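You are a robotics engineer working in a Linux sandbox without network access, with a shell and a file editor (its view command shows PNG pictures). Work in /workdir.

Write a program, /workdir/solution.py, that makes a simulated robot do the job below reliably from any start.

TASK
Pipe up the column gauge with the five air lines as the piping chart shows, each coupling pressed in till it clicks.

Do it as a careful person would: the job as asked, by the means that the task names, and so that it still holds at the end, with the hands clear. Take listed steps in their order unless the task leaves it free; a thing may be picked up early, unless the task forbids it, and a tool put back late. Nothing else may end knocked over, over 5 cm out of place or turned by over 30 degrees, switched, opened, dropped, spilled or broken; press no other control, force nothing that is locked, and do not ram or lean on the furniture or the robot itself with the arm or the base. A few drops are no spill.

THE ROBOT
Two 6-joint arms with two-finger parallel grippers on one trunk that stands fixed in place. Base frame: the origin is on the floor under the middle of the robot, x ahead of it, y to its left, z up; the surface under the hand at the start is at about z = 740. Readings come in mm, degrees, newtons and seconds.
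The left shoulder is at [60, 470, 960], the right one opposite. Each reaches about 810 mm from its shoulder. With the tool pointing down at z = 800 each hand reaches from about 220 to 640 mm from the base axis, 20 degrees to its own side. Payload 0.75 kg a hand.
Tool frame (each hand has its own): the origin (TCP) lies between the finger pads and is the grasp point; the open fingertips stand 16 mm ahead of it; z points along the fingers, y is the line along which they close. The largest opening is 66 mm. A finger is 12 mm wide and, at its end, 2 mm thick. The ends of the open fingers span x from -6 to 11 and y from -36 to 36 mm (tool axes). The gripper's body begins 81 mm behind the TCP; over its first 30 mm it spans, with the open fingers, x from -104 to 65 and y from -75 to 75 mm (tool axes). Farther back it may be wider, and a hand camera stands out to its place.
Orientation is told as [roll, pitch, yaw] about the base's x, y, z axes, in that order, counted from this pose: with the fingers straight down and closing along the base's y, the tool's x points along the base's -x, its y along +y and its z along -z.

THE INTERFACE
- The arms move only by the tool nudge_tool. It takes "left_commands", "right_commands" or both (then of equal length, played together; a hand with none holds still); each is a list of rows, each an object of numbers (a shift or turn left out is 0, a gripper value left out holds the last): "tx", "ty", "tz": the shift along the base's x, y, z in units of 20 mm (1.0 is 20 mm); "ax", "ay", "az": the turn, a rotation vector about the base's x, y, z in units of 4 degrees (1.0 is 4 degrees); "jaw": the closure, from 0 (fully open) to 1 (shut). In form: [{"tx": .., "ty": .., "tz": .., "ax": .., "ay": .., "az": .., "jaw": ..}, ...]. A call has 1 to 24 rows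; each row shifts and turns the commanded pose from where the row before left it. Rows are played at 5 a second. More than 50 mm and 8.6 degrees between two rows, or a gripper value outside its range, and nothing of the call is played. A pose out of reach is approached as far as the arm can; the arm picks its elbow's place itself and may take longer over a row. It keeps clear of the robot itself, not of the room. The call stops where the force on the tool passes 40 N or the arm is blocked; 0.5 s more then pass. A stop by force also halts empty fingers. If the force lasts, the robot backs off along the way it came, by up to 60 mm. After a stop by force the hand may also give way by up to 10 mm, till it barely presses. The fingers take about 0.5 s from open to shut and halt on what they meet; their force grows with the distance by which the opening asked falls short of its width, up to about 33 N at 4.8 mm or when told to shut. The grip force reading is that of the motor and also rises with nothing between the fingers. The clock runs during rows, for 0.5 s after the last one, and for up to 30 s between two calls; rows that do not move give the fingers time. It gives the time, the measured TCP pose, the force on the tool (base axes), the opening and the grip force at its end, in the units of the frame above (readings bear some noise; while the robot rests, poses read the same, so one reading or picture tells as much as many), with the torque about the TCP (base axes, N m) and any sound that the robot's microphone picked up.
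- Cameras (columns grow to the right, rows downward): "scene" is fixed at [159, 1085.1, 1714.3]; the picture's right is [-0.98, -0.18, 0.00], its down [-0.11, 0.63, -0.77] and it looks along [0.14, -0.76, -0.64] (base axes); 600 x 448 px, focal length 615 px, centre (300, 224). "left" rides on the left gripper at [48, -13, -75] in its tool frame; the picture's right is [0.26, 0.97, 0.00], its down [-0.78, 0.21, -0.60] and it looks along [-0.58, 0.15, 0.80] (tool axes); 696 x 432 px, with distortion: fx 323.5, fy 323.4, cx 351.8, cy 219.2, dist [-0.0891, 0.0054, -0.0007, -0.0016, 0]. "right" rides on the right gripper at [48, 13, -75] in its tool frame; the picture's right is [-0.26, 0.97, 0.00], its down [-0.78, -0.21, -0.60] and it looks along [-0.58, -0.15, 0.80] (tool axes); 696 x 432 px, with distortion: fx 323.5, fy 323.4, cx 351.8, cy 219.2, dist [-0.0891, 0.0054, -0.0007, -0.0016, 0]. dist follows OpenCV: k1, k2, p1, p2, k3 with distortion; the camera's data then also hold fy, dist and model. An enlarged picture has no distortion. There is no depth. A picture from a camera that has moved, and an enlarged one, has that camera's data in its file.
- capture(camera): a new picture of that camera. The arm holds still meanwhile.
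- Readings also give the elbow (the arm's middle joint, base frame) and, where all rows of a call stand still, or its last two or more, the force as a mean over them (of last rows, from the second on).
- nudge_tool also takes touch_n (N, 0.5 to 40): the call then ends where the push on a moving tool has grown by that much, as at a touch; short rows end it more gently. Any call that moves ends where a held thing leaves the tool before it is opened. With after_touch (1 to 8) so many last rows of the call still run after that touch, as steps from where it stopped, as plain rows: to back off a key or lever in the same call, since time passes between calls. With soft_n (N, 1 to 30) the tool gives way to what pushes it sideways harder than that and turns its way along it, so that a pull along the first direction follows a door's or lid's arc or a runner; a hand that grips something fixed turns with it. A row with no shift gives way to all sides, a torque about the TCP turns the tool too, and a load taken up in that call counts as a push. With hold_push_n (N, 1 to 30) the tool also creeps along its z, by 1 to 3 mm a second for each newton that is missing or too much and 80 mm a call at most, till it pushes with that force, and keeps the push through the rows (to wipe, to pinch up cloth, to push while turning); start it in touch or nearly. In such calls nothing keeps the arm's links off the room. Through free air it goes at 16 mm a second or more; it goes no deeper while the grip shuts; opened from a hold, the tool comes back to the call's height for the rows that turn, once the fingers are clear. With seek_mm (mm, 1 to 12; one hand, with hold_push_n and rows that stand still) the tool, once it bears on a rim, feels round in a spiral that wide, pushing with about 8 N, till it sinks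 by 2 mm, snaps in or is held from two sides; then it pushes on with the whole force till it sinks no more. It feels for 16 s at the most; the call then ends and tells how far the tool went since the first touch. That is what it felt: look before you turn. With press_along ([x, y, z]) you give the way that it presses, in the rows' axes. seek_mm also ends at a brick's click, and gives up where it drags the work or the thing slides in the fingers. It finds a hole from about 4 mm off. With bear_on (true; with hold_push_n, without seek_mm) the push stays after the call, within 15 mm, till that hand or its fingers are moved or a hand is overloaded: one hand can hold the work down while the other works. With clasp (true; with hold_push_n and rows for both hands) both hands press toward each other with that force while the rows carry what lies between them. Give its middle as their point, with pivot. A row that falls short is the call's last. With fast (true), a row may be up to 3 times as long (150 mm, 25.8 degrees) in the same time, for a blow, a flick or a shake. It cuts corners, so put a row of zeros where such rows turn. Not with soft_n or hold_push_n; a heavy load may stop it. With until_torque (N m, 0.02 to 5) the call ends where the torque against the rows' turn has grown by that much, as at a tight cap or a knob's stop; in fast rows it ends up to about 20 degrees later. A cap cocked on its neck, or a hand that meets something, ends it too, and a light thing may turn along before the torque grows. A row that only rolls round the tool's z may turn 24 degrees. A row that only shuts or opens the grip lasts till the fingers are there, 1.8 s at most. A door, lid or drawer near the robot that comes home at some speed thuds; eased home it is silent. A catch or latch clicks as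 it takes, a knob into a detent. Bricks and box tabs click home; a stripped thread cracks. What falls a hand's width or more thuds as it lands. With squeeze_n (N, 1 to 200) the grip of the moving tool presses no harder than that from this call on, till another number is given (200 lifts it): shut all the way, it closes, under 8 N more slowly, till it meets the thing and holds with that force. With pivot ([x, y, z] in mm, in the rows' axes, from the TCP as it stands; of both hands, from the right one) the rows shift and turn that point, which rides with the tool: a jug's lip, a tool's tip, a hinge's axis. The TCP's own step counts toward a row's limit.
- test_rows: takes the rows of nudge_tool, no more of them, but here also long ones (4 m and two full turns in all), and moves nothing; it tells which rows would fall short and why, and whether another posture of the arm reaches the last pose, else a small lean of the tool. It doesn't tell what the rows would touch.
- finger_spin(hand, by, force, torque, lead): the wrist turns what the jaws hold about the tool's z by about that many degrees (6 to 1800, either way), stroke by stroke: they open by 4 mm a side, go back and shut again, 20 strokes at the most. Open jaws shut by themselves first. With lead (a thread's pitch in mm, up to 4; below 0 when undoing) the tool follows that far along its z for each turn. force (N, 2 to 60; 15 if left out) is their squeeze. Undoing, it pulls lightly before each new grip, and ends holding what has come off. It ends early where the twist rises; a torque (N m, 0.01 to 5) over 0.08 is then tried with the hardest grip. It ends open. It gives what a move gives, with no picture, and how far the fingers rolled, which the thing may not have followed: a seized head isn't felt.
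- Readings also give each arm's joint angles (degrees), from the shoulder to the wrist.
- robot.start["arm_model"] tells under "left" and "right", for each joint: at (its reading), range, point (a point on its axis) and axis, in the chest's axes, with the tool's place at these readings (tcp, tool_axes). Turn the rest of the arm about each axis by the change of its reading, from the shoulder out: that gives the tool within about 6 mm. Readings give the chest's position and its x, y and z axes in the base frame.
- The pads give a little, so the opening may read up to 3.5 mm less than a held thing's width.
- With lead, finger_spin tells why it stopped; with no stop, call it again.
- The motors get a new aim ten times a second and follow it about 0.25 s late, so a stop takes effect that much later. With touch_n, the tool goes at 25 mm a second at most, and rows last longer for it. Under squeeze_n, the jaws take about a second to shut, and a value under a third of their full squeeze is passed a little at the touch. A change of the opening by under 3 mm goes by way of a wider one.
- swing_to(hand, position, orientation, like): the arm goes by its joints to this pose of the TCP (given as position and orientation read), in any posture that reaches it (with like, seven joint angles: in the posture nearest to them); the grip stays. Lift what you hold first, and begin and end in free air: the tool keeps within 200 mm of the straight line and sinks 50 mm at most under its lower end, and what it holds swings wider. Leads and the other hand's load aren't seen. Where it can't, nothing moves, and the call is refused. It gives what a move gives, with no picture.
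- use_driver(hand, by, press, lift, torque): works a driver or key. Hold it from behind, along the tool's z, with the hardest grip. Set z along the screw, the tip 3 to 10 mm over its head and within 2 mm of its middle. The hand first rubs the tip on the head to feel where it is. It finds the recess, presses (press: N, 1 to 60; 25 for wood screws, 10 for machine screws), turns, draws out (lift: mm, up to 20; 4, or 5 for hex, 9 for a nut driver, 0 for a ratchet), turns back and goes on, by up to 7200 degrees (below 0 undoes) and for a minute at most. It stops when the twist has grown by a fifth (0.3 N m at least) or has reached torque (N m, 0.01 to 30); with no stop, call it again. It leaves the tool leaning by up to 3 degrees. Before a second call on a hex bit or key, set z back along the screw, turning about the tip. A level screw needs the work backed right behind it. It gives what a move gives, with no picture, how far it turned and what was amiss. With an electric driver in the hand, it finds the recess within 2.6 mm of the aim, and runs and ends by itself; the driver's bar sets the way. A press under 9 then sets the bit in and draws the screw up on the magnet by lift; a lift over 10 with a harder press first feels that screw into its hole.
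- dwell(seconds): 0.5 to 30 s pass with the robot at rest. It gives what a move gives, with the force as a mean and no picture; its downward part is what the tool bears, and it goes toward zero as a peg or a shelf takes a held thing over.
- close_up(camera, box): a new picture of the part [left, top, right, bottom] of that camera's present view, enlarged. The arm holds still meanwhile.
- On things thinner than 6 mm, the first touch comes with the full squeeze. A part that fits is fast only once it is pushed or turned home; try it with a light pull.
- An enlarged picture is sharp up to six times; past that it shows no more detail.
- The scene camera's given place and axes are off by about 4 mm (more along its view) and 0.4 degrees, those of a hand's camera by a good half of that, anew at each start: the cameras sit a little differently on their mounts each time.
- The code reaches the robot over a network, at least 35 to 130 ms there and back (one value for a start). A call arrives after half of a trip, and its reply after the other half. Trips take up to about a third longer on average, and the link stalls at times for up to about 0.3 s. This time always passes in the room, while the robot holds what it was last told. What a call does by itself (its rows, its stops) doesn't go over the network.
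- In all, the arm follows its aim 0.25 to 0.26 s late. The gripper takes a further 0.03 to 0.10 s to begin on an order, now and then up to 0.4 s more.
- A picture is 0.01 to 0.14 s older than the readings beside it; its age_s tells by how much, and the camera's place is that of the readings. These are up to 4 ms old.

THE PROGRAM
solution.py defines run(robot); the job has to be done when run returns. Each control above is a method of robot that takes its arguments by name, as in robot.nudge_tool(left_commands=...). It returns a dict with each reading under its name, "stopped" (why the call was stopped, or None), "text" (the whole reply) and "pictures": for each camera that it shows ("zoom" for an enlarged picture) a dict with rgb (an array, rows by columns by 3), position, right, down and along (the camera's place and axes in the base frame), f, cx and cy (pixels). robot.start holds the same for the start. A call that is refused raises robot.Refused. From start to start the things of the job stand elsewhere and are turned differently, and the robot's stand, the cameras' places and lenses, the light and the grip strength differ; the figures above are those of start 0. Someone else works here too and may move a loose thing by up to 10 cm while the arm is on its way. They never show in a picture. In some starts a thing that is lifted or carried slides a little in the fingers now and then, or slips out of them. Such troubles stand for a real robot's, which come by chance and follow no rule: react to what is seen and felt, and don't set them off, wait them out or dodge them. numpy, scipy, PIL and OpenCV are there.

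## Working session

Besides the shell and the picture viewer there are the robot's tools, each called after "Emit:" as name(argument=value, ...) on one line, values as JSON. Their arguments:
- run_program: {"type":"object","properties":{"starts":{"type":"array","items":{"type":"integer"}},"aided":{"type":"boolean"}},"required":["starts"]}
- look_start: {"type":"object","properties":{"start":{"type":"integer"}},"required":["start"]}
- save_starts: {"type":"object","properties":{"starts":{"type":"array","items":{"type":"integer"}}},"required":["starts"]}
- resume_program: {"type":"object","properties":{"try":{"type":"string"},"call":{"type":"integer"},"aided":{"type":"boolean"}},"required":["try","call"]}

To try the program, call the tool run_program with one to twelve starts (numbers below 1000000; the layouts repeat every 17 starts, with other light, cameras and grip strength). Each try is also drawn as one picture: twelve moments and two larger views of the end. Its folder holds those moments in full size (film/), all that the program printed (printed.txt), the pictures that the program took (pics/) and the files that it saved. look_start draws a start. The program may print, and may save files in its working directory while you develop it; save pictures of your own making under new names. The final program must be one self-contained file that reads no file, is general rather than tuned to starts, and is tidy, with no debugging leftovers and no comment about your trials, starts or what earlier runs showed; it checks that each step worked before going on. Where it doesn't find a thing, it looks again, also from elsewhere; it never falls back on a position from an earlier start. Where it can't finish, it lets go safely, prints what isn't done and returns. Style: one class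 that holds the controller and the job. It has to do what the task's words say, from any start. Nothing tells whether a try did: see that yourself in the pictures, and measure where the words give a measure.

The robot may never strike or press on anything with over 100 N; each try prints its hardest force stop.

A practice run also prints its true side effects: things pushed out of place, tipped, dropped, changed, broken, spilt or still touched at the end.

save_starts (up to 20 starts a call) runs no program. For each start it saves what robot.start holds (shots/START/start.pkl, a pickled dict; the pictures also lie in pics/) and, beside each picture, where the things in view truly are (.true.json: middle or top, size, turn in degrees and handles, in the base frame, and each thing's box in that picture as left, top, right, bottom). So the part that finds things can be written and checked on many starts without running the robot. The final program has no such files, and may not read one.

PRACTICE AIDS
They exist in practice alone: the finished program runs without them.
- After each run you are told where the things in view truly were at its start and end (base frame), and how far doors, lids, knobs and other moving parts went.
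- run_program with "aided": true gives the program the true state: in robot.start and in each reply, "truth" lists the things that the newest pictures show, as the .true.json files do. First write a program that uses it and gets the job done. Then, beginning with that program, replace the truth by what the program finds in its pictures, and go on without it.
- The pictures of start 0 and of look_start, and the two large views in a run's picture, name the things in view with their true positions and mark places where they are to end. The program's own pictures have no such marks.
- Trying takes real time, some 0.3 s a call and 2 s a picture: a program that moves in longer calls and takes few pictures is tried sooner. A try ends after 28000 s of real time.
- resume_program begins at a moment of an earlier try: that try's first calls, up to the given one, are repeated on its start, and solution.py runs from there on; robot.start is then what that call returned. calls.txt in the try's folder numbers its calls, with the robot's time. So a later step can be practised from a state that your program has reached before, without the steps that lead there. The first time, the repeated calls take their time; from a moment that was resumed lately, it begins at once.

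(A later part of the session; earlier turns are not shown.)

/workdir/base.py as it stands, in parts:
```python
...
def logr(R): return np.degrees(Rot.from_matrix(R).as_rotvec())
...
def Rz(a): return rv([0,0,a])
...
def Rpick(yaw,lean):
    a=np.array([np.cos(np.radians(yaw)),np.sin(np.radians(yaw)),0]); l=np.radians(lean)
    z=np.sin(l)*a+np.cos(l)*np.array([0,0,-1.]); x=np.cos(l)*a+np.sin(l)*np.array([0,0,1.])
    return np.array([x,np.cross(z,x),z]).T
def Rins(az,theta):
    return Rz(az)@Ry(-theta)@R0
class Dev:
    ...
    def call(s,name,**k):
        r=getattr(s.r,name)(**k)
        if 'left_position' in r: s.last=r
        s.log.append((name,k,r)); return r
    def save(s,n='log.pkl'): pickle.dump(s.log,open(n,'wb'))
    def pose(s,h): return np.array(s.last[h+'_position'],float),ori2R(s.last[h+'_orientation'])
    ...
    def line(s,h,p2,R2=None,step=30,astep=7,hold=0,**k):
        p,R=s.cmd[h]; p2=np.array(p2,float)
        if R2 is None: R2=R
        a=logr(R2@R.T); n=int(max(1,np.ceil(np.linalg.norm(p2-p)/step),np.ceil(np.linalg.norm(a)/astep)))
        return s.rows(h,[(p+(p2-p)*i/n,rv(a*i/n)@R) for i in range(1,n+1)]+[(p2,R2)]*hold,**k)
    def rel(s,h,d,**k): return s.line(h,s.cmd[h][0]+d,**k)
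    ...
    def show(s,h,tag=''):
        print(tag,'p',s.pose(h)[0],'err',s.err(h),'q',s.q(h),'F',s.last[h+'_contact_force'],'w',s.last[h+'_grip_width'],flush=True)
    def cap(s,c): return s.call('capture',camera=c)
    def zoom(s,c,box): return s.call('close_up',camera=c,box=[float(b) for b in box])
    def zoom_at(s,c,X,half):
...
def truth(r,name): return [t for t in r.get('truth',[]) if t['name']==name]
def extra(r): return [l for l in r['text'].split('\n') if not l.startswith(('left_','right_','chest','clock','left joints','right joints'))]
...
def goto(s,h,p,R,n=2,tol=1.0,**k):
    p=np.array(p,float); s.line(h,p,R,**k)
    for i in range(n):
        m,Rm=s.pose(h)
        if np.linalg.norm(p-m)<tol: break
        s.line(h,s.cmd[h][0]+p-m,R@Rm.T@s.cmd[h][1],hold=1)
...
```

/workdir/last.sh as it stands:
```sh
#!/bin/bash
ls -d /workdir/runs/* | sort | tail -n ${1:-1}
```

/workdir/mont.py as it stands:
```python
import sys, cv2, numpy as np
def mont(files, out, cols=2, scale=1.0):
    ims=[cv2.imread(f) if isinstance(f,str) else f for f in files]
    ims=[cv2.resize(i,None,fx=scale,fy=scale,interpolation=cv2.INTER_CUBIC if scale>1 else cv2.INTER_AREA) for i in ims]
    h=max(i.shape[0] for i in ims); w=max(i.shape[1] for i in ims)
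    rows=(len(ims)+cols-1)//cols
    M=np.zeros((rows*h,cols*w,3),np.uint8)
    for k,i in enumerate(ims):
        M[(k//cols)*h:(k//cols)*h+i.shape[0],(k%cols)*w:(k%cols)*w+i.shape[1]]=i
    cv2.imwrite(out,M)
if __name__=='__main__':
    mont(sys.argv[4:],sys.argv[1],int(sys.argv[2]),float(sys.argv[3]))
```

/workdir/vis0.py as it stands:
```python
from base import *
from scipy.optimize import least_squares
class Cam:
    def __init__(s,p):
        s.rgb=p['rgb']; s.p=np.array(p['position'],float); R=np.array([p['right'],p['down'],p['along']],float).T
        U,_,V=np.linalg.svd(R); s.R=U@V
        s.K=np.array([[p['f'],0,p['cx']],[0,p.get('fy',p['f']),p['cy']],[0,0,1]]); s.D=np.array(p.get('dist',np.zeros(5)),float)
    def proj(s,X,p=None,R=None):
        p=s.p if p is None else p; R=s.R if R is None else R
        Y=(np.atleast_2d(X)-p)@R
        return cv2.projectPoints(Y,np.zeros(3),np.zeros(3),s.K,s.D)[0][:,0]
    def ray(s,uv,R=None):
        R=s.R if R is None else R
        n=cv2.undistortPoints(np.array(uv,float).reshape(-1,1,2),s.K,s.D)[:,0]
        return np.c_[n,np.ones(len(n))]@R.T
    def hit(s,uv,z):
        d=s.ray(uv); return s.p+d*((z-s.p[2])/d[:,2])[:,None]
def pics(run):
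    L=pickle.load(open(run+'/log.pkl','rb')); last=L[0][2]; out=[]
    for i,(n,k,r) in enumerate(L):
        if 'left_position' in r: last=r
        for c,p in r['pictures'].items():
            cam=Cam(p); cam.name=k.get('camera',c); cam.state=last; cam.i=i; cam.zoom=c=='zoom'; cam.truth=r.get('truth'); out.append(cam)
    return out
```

```bash
cd /workdir; cat runs/004_start4/calls.txt | tail -5; cat > e1.py <<'E'
def held(d,h,col):
    r=d.call('capture',camera=h); c=min(truth(r,col+' coupling'),key=lambda t:np.linalg.norm(t['centre']-d.pose(h)[0]))
    print('   held',c['centre'],c['tilt'],c['yaw'],c['foot_top_z']); return np.array(c['centre'])
def run(robot):
    d=Dev(robot); h='left'
    try:
        port=np.array([590,446,777.])
        R=Rins(-35,60)
        C=held(d,h,'black')
        d.goto(h,d.pose(h)[0]+port+[-25,17,21.5+10]-C,R); d.show(h); C=held(d,h,'black')
        d.zoom(h,[290,0,464,108])
        d.goto(h,d.pose(h)[0]+port+[0,0,21.5+4]-C,R,n=4,tol=.7); d.show(h); C=held(d,h,'black')
        d.zoom(h,[290,0,464,108])
        d.zoom_at('scene',port+[0,0,15],40)
        r=d.call('nudge_tool',left_commands=[{}]*8,hold_push_n=15,seek_mm=5,press_along=[0,0,-1]); print(extra(r)); d.show(h)
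        C=held(d,h,'black'); d.zoom(h,[290,0,464,108]); d.zoom_at('scene',port+[0,0,15],40)
    finally: d.save()
E
cat base.py e1.py > solution.py
cat > show.sh <<'E'
#!/bin/bash
cd /workdir; D=$(./last.sh); python3 mont.py v/a.png ${1:-3} ${2:-0.9} $(ls $D/pics/*.png | grep -v 000_ | tail -n ${3:-12})
E
chmod +x show.sh
```

```text
15 17.1 s capture
16 21.3 s nudge_tool
17 21.4 s capture
18 21.5 s close_up
19 21.7 s close_up
```

Emit:
resume_program(try="004_start4", call=16, aided=true)

```text
start 4: the program crashed; ended at 30 s after 13 calls; force stops 0; side effects: ag black line a is still touched; picture: runs/005_start4/film.png
truly, at the start (base frame, mm): black air line middle [385.0, 362.0, 743.0]; black coupling middle [408.0, 532.0, 747.0], turned -10.0 degrees; black coupling middle [363.0, 192.0, 747.0], turned -10.0 degrees; blue air line middle [409.0, -147.0, 743.0]; blue coupling middle [382.0, 33.0, 747.0], turned 2.0 degrees; blue coupling middle [431.0, -327.0, 747.0], turned -1.0 degrees; yellow air line middle [497.0, 90.0, 742.0]; yellow coupling middle [507.0, 372.0, 747.0], turned -5.0 degrees; yellow coupling middle [488.0, -191.0, 747.0], turned -4.0 degrees; red air line middle [414.0, 46.0, 743.0]; red coupling middle [418.0, 256.0, 747.0], turned -8.0 degrees; red coupling middle [382.0, -159.0, 747.0], turned -108.0 degrees; green air line middle [447.0, 51.0, 742.0]; green coupling middle [464.0, 322.0, 747.0], turned -4.0 degrees; green coupling middle [430.0, -220.0, 747.0], turned -3.0 degrees
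truly, at the end (base frame, mm): black air line middle [528.0, 350.0, 798.0]; black coupling middle [585.0, 451.0, 804.0], turned -30.0 degrees; blue air line middle [409.0, -147.0, 743.0]; blue coupling middle [382.0, 33.0, 747.0], turned 2.0 degrees; blue coupling middle [431.0, -327.0, 747.0], turned -1.0 degrees; yellow air line middle [497.0, 90.0, 742.0]; yellow coupling middle [507.0, 372.0, 747.0], turned -5.0 degrees; yellow coupling middle [488.0, -191.0, 747.0], turned -4.0 degrees; red air line middle [414.0, 46.0, 743.0]; red coupling middle [382.0, -159.0, 747.0], turned -131.0 degrees; green air line middle [447.0, 51.0, 742.0]; green coupling middle [430.0, -220.0, 747.0], turned -3.0 degrees
   held [500.0, 478.0, 873.0] 4 -32.0 [851.0, 895.0]
 p [568.8 463.6 835.1] err [ -2.6  -2.  -11.1  -0.9   1.2   0.2] q [ -14.3   32.1    0.   113.5  105.2   43.2 -140.6] F [2.0, 1.0, -1.1] w 12.3
   held [566.0, 460.0, 806.0] 1 -33.0 [784.0, 828.0]
 p [592.3 451.3 831.4] err [ -4.5   0.9 -13.7  -0.9   1.5   0.3] q [ -11.5   34.7    0.   108.8  106.4   40.6 -138.9] F [3.8, 1.3, -2.9] w 12.2
   held [585.0, 451.0, 804.0] 22 -30.0 [781.0, 826.0]
Traceback (most recent call last):
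  File "solution.py", line 114, in run
    d.zoom_at('scene',port+[0,0,15],40)
    ~~~~~~~~~^^^^^^^^^^^^^^^^^^^^^^^^^^
  File "solution.py", line 76, in zoom_at
    if c=='scene': p=s.r.start['pictures']['scene']; pos=p['position']; R=np.array([p['right'],p['down'],p['along']]).T
                     ~~~~~~~~~~~~~~~~~~~~~^^^^^^^^^
KeyError: 'scene'
```

```bash
cd /workdir; ./show.sh 3 0.9
```

```text
(no output)
```

View /workdir/v/a.png

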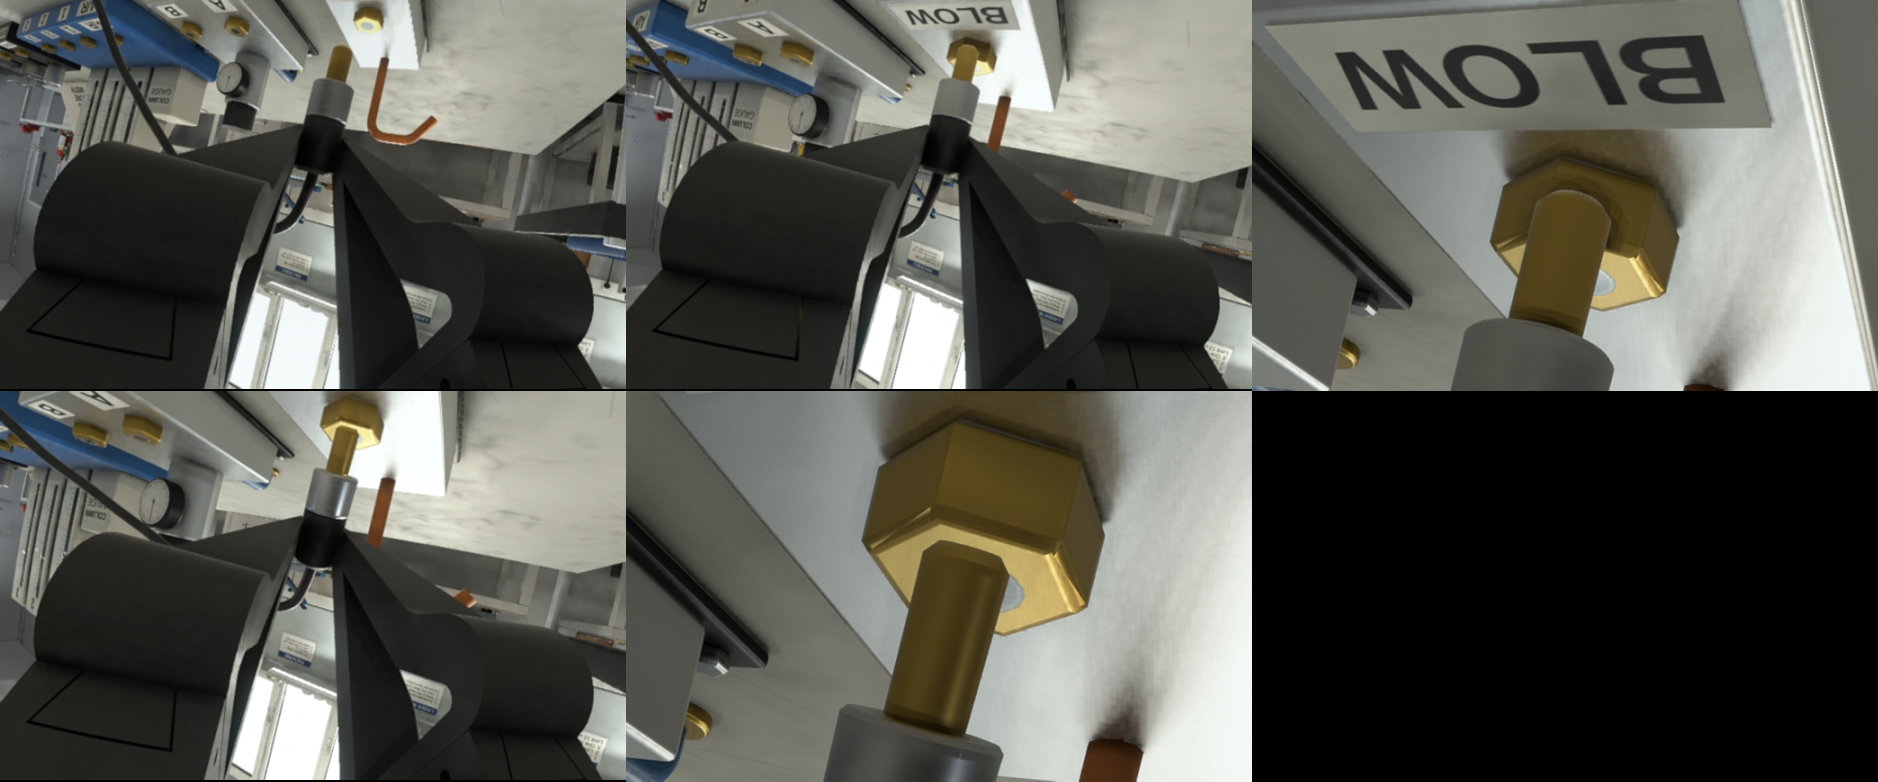

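```bash
cd /workdir; cat runs/004_start4/calls.txt | head -10; cat > e1.py <<'E'
def run(robot):
    d=Dev(robot); h='left'
    try:
        d.line('right',[300,-350,1050]); d.show('right')
        for X,yaw,lean in (([418,256,747],90,33),([507,372,747],90,33),([590,446,782],180,0),([589,278,782],150,0),([588,149,782],150,0)):
            X=np.array(X,float)
            R=Rpick(yaw,lean) if lean else Rins(yaw-180,10)
            p=X+([0,-5,50] if lean else [-30,0,50])
            d.line(h,[p[0],p[1],900],R); d.goto(h,p,R); d.cap(h); d.zoom_at(h,X,50);  d.rel(h,[0,0,70])
        for X in ([590,446,782],[589,278,782],[588,149,782]):
            X=np.array(X,float); R=Rins(-35,57)
            p=X+[-25,17,50]
            d.line(h,[p[0]-30,p[1],900],R); d.goto(h,p,R); d.cap(h); d.zoom_at(h,X,35);  d.rel(h,[-30,0,70])
        d.line(h,[300,400,1000],Rins(0,0))
        for X in ([590,446,782],[589,305,782],[588,120,782],[588,0,782],[588,-145,782],[588,-235,782],[588,-325,782]): d.zoom_at('scene',X,70)
    finally: d.save()
E
cat base.py e1.py > solution.py
```

```text
1 2.6 s nudge_tool
2 6.2 s nudge_tool
3 7.2 s nudge_tool
4 8.9 s nudge_tool
5 9.9 s nudge_tool
6 10.0 s capture
7 10.1 s close_up
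8 10.2 s close_up
9 12.6 s nudge_tool
10 12.7 s capture
```

Emit:
run_program(starts=[4], aided=true)

```text
start 4: the program ran to its end; ended at 61 s after 65 calls; force stops 0; side effects: none; picture: runs/006_start4/film.png
truly, at the start (base frame, mm): black air line middle [385.0, 362.0, 743.0]; black coupling middle [408.0, 532.0, 747.0], turned -10.0 degrees; black coupling middle [363.0, 192.0, 747.0], turned -10.0 degrees; blue air line middle [409.0, -147.0, 743.0]; blue coupling middle [382.0, 33.0, 747.0], turned 2.0 degrees; blue coupling middle [431.0, -327.0, 747.0], turned -1.0 degrees; yellow air line middle [497.0, 90.0, 742.0]; yellow coupling middle [507.0, 372.0, 747.0], turned -5.0 degrees; yellow coupling middle [488.0, -191.0, 747.0], turned -4.0 degrees; red air line middle [414.0, 46.0, 743.0]; red coupling middle [418.0, 256.0, 747.0], turned -8.0 degrees; red coupling middle [382.0, -159.0, 747.0], turned -108.0 degrees; green air line middle [447.0, 51.0, 742.0]; green coupling middle [464.0, 322.0, 747.0], turned -4.0 degrees; green coupling middle [430.0, -220.0, 747.0], turned -3.0 degrees
truly, at the end (base frame, mm): blue air line middle [409.0, -147.0, 743.0]; blue coupling middle [382.0, 33.0, 747.0], turned 2.0 degrees; blue coupling middle [431.0, -327.0, 747.0], turned -1.0 degrees; yellow air line middle [497.0, 90.0, 742.0]; yellow coupling middle [507.0, 372.0, 747.0], turned -5.0 degrees; yellow coupling middle [488.0, -191.0, 747.0], turned -4.0 degrees; red air line middle [414.0, 46.0, 743.0]; red coupling middle [382.0, -159.0, 747.0], turned -108.0 degrees; green air line middle [447.0, 51.0, 742.0]; green coupling middle [430.0, -220.0, 747.0], turned -3.0 degrees
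 p [ 299.5 -347.8 1052.8] err [-0.5  2.2  2.8  0.2  0.6 -0.1] q [ 27.  -16.3   0.  108.6   0.   88.8  26.9] F [2.8, 1.9, 1.3] w 65.8
```

```bash
cd /workdir; D=$(./last.sh); python3 mont.py v/a.png 3 0.9 $(ls $D/pics/*zoom.png | head -15)
```

```text
(no output)
```

View /workdir/v/a.png

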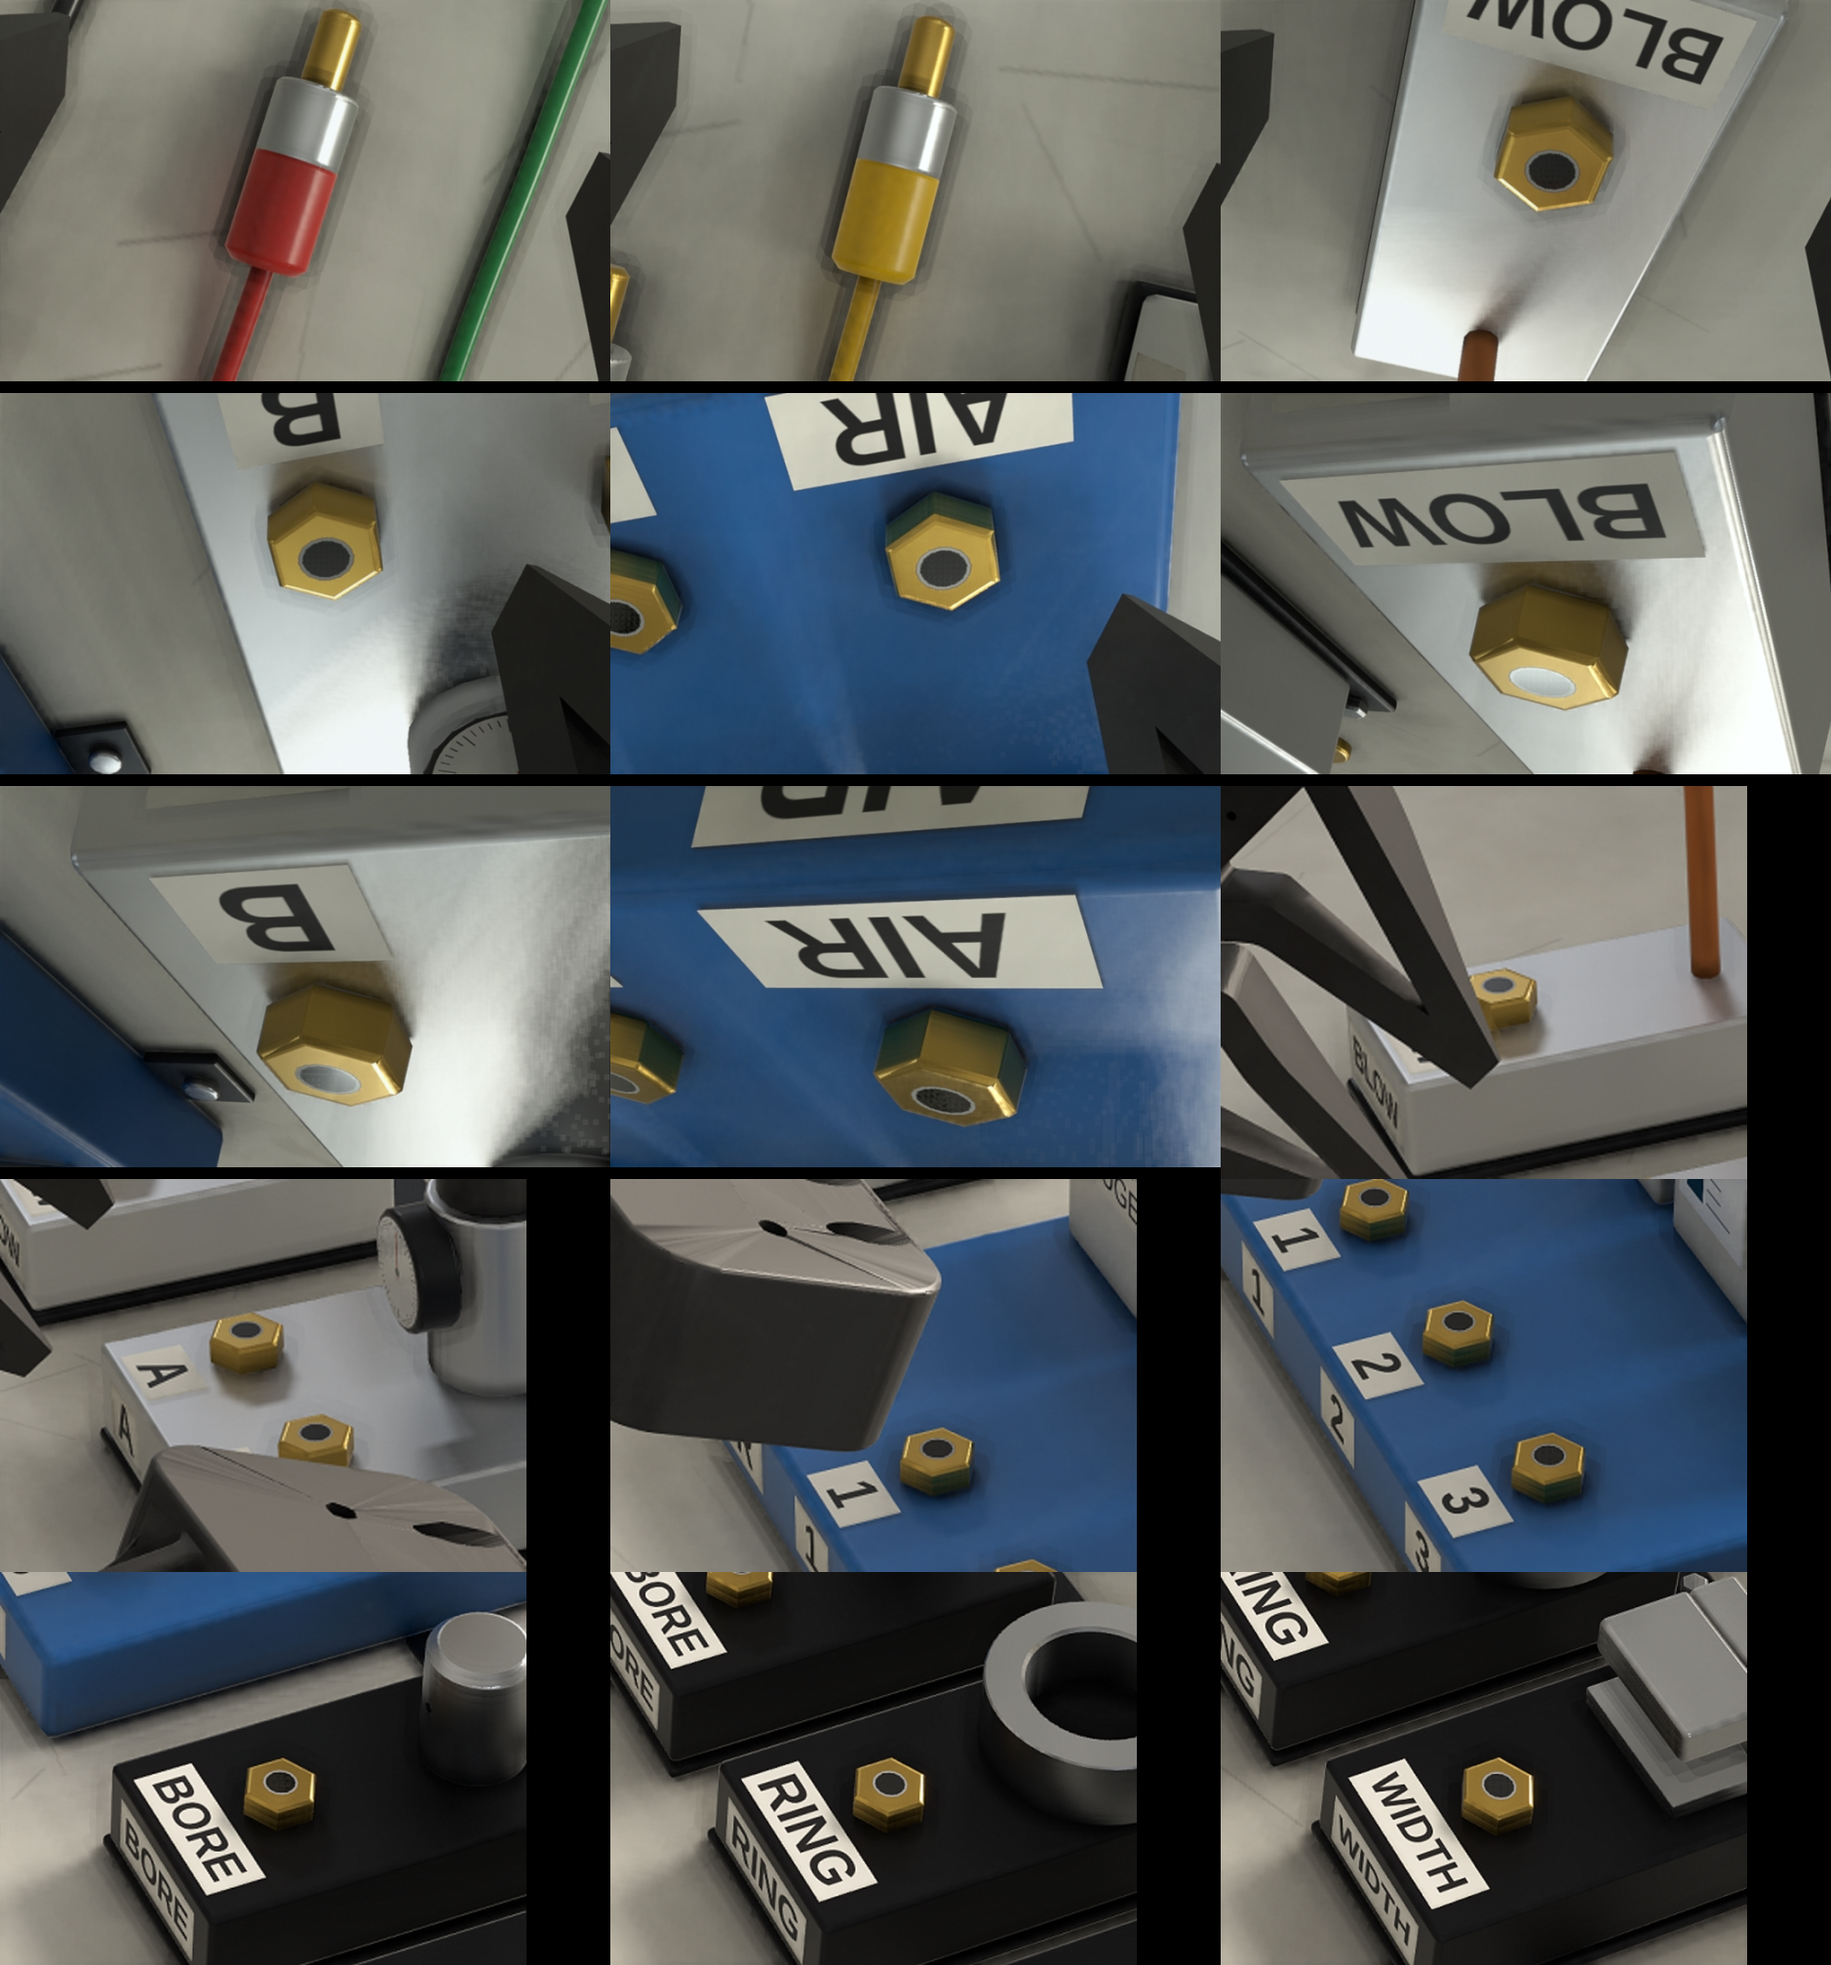

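```bash
cd /workdir; cat > t.py <<'E'
from vis0 import *
P=[c for c in pics('runs/006_start4') if c.zoom]
for k in (0,2,5,7):
    c=P[k]; print(c.K,c.p,c.rgb.shape)
import mont
def crop(c,x,y,w,h,s): return cv2.resize(c.rgb[y:y+h,x:x+w,::-1],None,fx=s,fy=s,interpolation=cv2.INTER_CUBIC)
mont.mont([crop(P[0],230,0,220,330,3),crop(P[2],280,80,220,200,4),crop(P[7],280,110,220,180,4)],'v/a.png',3,1)
E
python3 t.py
```

```text
[[922.2   0.  379.1]
 [  0.  922.2 312.3]
 [  0.    0.    1. ]] [405.5 249.9 882.6] (434, 696, 3)
[[987.3   0.  381.6]
 [  0.  987.3 352.8]
 [  0.    0.    1. ]] [500.1 432.3 896.1] (434, 696, 3)
[[1053.6    0.   278.4]
 [   0.  1053.6  752.3]
 [   0.     0.     1. ]] [487.1 503.4 832.8] (434, 696, 3)
[[1063.9    0.   262.2]
 [   0.  1063.9  753.8]
 [   0.     0.     1. ]] [483.3 205.3 833. ] (434, 696, 3)
```

View /workdir/v/a.png

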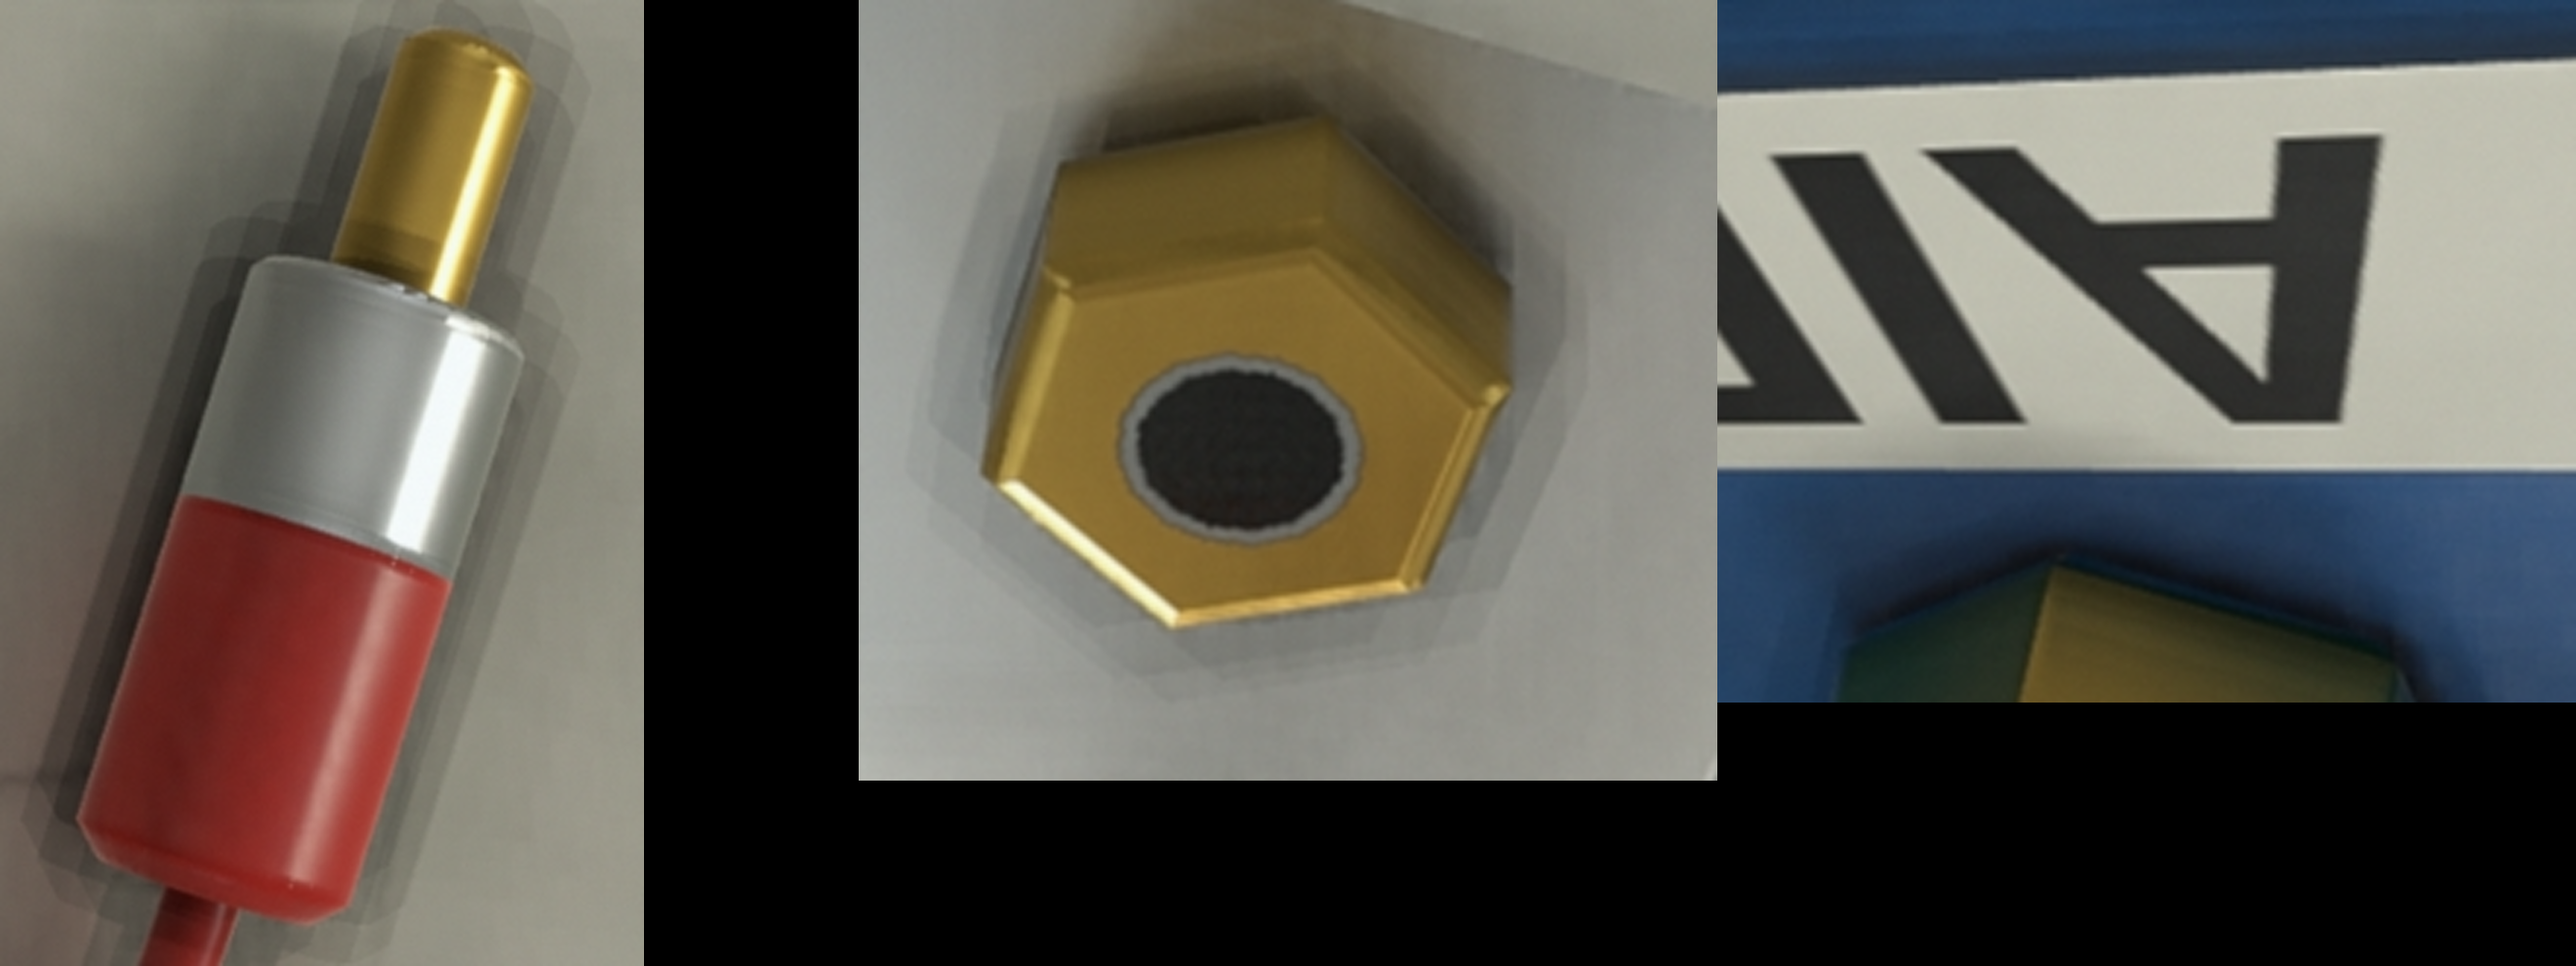

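```bash
cd /workdir; cat > fit.py <<'E'
import numpy as np, cv2
from types import SimpleNamespace
from scipy.spatial.transform import Rotation as Rot
def rv(v): return Rot.from_rotvec(np.radians(v)).as_matrix()
def unit(v): return v/np.linalg.norm(v,axis=-1,keepdims=True)
def make_view(p):
    R=np.array([p['right'],p['down'],p['along']],float).T; U,_,V=np.linalg.svd(R)
    return SimpleNamespace(rgb=p['rgb'],p=np.array(p['position'],float),R=U@V,f=np.array([p['f'],p.get('fy',p['f'])]),c=np.array([p['cx'],p['cy']])-0.5,dist=np.array(p.get('dist',np.zeros(5)),float))
def project(v,X):
    Y=(X-v.p)@v.R; z=np.maximum(Y[...,2],1.0); x,y=Y[...,0]/z,Y[...,1]/z
    k1,k2,p1,p2,k3=v.dist; r=np.minimum(x*x+y*y,3.0); g=1+r*(k1+r*(k2+r*k3))
    return np.stack([x*g+2*p1*x*y+p2*(r+2*x*x),y*g+p1*(r+2*y*y)+2*p2*x*y],-1)*v.f+v.c
def rays(v,uv):
    K=np.array([[v.f[0],0,v.c[0]],[0,v.f[1],v.c[1]],[0,0,1]])
    n=cv2.undistortPoints(np.array(uv,float).reshape(-1,1,2),K,v.dist)[:,0]
    return np.c_[n,np.ones(len(n))]@v.R.T
def sample(img,uv):
    m=uv.reshape(-1,uv.shape[-2],2).astype(np.float32)
    out=np.concatenate([cv2.remap(img,m[i:i+30000],None,cv2.INTER_LINEAR,borderMode=cv2.BORDER_REPLICATE) for i in range(0,len(m),30000)])
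    return out.reshape(uv.shape[:-1]+img.shape[2:])
NUT=dict(R=10.4,ch=0.9,H=9.,rd=4.75)
CPL=dict(rn=3.5,ct=0.9,Ln=13.,cs=0.6,Ls=25.,rs=7.,rc=7.1,cr=1.2)
def arc(r,z,a0,a1,n):
    a=np.linspace(a0,a1,n); return np.c_[r*np.cos(a),r*np.sin(a),np.full(n,z)]
def nut_outline(eye,S=NUT):
    V=np.concatenate([arc(r,z,0,5*np.pi/3,6) for r,z in ((S['R']-S['ch'],0),(S['R'],-S['ch']),(S['R'],-S['H']))])
    w=unit(eye); e1=unit(np.cross([0,0,1.],w)+[1e-6,0,0]); e2=np.cross(w,e1)
    D=V-eye; q=np.c_[D@e1,D@e2]/-(D@w)[:,None]
    hull=cv2.convexHull((q*1000).astype(np.float32),returnPoints=False)[:,0]
    cur=[]
    for i,j in zip(hull,np.roll(hull,-1)):
        L=np.linalg.norm(q[i]-q[j])*np.linalg.norm(eye)
        if L<2.5: continue
        t=np.linspace(0.7/L,1-0.7/L,int(L/0.8))[:,None]; P=V[i]+t*(V[j]-V[i])
        cur.append((P,P-[0,0,-S['H']/2],1,'bot' if min(i,j)>=12 else 'side' if max(i,j)>=12 else 'top'))
    P=arc(S['rd'],0,0,2*np.pi*39/40,40); cur.append((P,-P,1,'disc'))
    return cur
def coupling_outline(eye,S=CPL):
    az=np.arctan2(eye[1],eye[0]); rho=np.hypot(eye[0],eye[1]); cur=[]; top=21.5
    for r,s0,s1,kind,nm in ((S['rn'],S['ct']+.5,S['Ln']-3,1,'nose'),(S['rs'],S['Ln']+S['cs']+.5,S['Ls']-.5,0,'sleeve'),(S['rc'],S['Ls']+1,43-S['cr']-1,0,'collar')):
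        for sg in (-1,1):
            a=az+sg*np.arccos(r/rho); z=top-np.arange(s0,s1,0.6); P=np.c_[np.full(len(z),r*np.cos(a)),np.full(len(z),r*np.sin(a)),z]
            cur.append((P,P*[1,1,0],kind,nm))
    up=np.array([0,0,1.])
    P=arc(S['rn']-S['ct'],top,az-1.1,az+1.1,9); cur.append((P,up+0*P,1,'tip'))
    P=arc(S['rs']-S['cs'],top-S['Ln'],az-1.2,az+1.2,24); cur.append((P,up+0*P,0,'rim'))
    P=arc(S['rc'],top-S['Ls'],az-1.3,az+1.3,26); cur.append((P,up+0*P,0,'joint'))
    return cur
def edge_points(v,outline,p,R):
    cur=outline((v.p-p)@R)
    P=np.concatenate([c[0] for c in cur]); T=np.concatenate([np.gradient(c[0],axis=0) for c in cur]); O=np.concatenate([c[1] for c in cur])
    kind=np.concatenate([[c[2]]*len(c[0]) for c in cur]); name=np.concatenate([[c[3]]*len(c[0]) for c in cur])
    uv=project(v,p+P@R.T); t=unit(project(v,p+(P+.01*unit(T))@R.T)-uv); n=np.c_[t[:,1],-t[:,0]]
    n*=np.sign(np.sum(n*(project(v,p+(P+.01*unit(O))@R.T)-uv),1))[:,None]
    return P,uv,n,kind,name
def channels(v):
    L=np.log(v.rgb.astype(np.float32)+25)
    return np.dstack([L,L[...,0]-L[...,2]])
def strength(g,kind):
    return np.where(kind==1,-g[...,3],np.sqrt(np.sum(g[...,:3]**2,-1)/3))
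def inside(v,uv,m=2):
    H,W=v.rgb.shape[:2]; return (uv[...,0]>m)&(uv[...,1]>m)&(uv[...,0]<W-1-m)&(uv[...,1]<H-1-m)
def coarse(v,outline,poses,span):
    px=v.f[0]/((poses[0][0]-v.p)@v.R[:,2]); s=max(0.3*px,1.0)
    C=cv2.GaussianBlur(channels(v),(0,0),s)*np.float32(s*2.5)
    gx,gy=cv2.Sobel(C,-1,1,0,scale=1/8),cv2.Sobel(C,-1,0,1,scale=1/8)
    g=np.arange(-span*px,span*px+1,1.3*s); sh=np.stack(np.meshgrid(g,g),-1).reshape(-1,2); best=(-9,None)
    for p,R in poses:
        P,uv,n,kind,_=edge_points(v,outline,p,R); uv,n,kind=uv[::2],n[::2],kind[::2]
        q=uv+sh[:,None]; e=strength(sample(gx,q)*n[:,:1]+sample(gy,q)*n[:,1:],kind)
        sc=(np.tanh(e/0.35)*inside(v,q)*(1+kind)).sum(1)/(1+kind).sum(); i=sc.argmax()
        if sc[i]>best[0]:
            d=(p-v.p)@v.R[:,2]; best=(sc[i],v.p+rays(v,project(v,p)+sh[i])[0]*d,R)
    return best
def refine(v,outline,p,R,prior,sigma,reaches=(1.2,0.8,0.5,0.3,0.3)):
    px=v.f[0]/((p-v.p)@v.R[:,2]); C=cv2.GaussianBlur(channels(v),(0,0),0.9); sigma=np.array(sigma,float)
    for reach in reaches:
        P,uv,n,kind,name=edge_points(v,outline,p,R)
        m=max(reach*px,2.5); t=np.arange(-np.ceil(m)-2,np.ceil(m)+2.1,0.5); tang=np.c_[-n[:,1],n[:,0]]
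        prof=np.mean([sample(C,(uv+k*0.15*px*tang)[:,None]+t[:,None]*n[:,None]) for k in (-2,-1,0,1,2)],0)
        e=strength(prof[:,4:]-prof[:,:-4],kind[:,None]); t=t[2:-2]
        peak=np.zeros(e.shape,bool); peak[:,1:-1]=(e[:,1:-1]>=e[:,:-2])&(e[:,1:-1]>e[:,2:])
        i=np.clip((peak*np.minimum(e,0.25+0.2*e)*np.exp(-0.5*(t/m)**2)).argmax(1),1,len(t)-2); k=np.arange(len(i))
        a,b,c=e[k,i-1],e[k,i],e[k,i+1]; off=t[i]+0.25*(a-c)/np.minimum(a-2*b+c,-1e-6)*peak[k,i]
        w0=np.clip((b-0.02)/0.1,0,1)*peak[k,i]*inside(v,uv); goal=uv+off[:,None]*n
        for it in range(5):
            def res(x): return np.sum((project(v,p+R@x[:3]+P@(R@rv(x[3:])).T)-goal)*n,1)/px
            r=res(np.zeros(6)); J=np.array([(res(np.eye(6)[j]*0.01)-r)/0.01 for j in range(6)]).T
            sc=max(reach/(2+it),0.07,0.7/px); w=w0/(1+(r/sc)**2)**2/max(0.12,1.2/px)**2
            x0=np.r_[(p-prior[0])@R,np.degrees(Rot.from_matrix(prior[1].T@R).as_rotvec())]
            H=J.T@(J*w[:,None])+np.diag(sigma**-2); x=-np.linalg.solve(H,J.T@(w*r)+x0/sigma**2)
            p,R=p+R@x[:3],R@rv(x[3:])
    good=(np.abs(r)<max(0.12,1.0/px))&(w0>0.3)
    return SimpleNamespace(p=p,R=R,good=good,r=r,name=name,uv=uv,goal=goal,w=w0,cov=np.linalg.inv(H),share=good.mean())
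def draw(v,*fs):
    im=v.rgb[...,::-1].copy()
    for f in fs:
        for u,g in zip(f.uv,f.good): cv2.circle(im,(int(u[0]*16),int(u[1]*16)),14,(0,255,0) if g else (0,0,255),-1,cv2.LINE_AA,4)
    return im
def report(f): return ' '.join('%s %.2f(%d%%)'%(n,-np.median(f.r[(f.name==n)&(f.w>.3)]) if ((f.name==n)&(f.w>.3)).any() else 9,100*f.good[f.name==n].mean()) for n in np.unique(f.name))
E
cat > vis0.py <<'E'
from base import *
from fit import *
import mont
def pics(run):
    L=pickle.load(open(run+'/log.pkl','rb')); last=L[0][2]; out=[]
    for i,(n,k,r) in enumerate(L):
        if 'left_position' in r: last=r
        for c,p in r['pictures'].items():
            cam=make_view(p); cam.name=k.get('camera',c); cam.state=last; cam.i=i; cam.zoom=c=='zoom'; cam.truth=r.get('truth'); out.append(cam)
    return out
E
cat > t.py <<'E'
from vis0 import *
np.set_printoptions(precision=2)
P=[c for c in pics('runs/006_start4') if c.zoom]
ports={2:446,3:278,4:149,5:446,6:278,7:149,9:333,10:89,11:29,12:-145,13:-235,14:-325}
ims=[]
for k,y in ports.items():
    v=P[k]; X=np.array([589,y,782.]); w=unit(X-v.p)
    t=time.time()
    poses=[(X+w*d,Rz(a)) for d in ((-12,-6,0,6,12) if k<8 else (0,)) for a in (0,30)]
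    sc,p,R=coarse(v,nut_outline,poses,14)
    f=refine(v,nut_outline,p,R,(p,R),[10,10,10,6,6,10])
    print(k,'%.2f'%sc,f.p,logr(f.R),'%.2f'%f.share,report(f),np.sqrt(np.diag(f.cov)),'%.1fs'%(time.time()-t)); ims.append(draw(v,f))
mont.mont(ims,'v/a.png',3,.9)
E
python3 t.py
```

```text
2 0.77 [593.61 451.12 769.81] [-0.3  -0.58 -2.82] 0.60 bot 0.00(81%) disc -0.02(75%) side 0.47(10%) top 0.23(36%) [0.32 0.12 0.48 0.69 0.65 0.9 ] 0.5s
3 0.77 [592.41 282.13 772.26] [ 1.79 -0.5  -1.5 ] 0.64 bot -0.05(54%) disc 0.01(80%) side 0.34(10%) top 0.04(69%) [0.35 0.1  0.49 0.64 0.59 0.84] 0.4s
4 0.85 [593.09 154.28 772.81] [ 3.45 -0.78 -0.12] 0.65 bot -0.00(72%) disc 0.00(67%) side 0.25(10%) top 0.03(69%) [0.32 0.1  0.48 0.75 0.66 0.85] 0.5s
5 0.55 [602.43 446.04 787.17] [ 0.15 -1.09 -1.16] 0.65 bot -0.06(3%) disc -0.03(77%) side 0.01(88%) top -0.02(95%) [0.47 0.24 0.19 0.39 0.33 1.82] 0.4s
6 0.50 [604.44 277.02 787.77] [ 0.17 -1.06 -0.64] 0.65 bot 9.00(0%) disc -0.03(80%) side 0.00(88%) top -0.02(95%) [0.44 0.23 0.18 0.4  0.33 1.69] 0.4s
7 0.57 [607.91 148.1  787.83] [-0.18 -2.05 -0.76] 0.78 bot -0.01(100%) disc -0.05(80%) side 0.31(11%) top -0.01(100%) [0.4  0.18 0.17 0.37 0.35 1.06] 0.4s
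9 0.58 [594.32 333.52 778.66] [-1.67  0.88  0.74] 0.73 bot -0.67(0%) disc 0.02(100%) side -0.04(87%) top -0.01(100%) [2.39 7.02 4.25 0.69 0.91 1.38] 0.1s
10 0.76 [593.29  88.68 778.  ] [-0.73  0.07 -0.69] 0.69 bot 0.27(6%) disc 0.06(92%) side 0.00(75%) top 0.00(100%) [2.11 5.39 4.29 0.72 0.92 1.2 ] 0.1s
11 0.79 [593.38  29.31 776.97] [-0.22  0.49 -0.16] 0.75 bot -0.20(22%) disc 0.04(100%) side -0.12(64%) top -0.02(100%) [2.15 4.91 4.26 0.77 0.99 1.28] 0.1s
12 0.69 [ 592.67 -146.59  776.71] [ 1.34 -1.04 -5.68] 0.68 bot -0.38(18%) disc 0.08(92%) side 0.03(100%) top 0.13(70%) [1.91 4.59 5.11 0.89 0.9  1.27] 0.1s
13 0.64 [ 590.99 -239.34  779.35] [ 1.62 -0.81  0.29] 0.58 bot -0.50(21%) disc 0.11(72%) side 0.11(75%) top 0.03(72%) [2.73 4.26 5.79 0.93 0.72 1.08] 0.1s
14 0.65 [ 594.06 -324.72  771.98] [ 1.92 -1.45 -0.78] 0.57 bot -0.44(20%) disc 0.07(72%) side 0.07(66%) top 0.04(70%) [2.43 3.39 5.47 0.98 0.83 1.18] 0.1s
```

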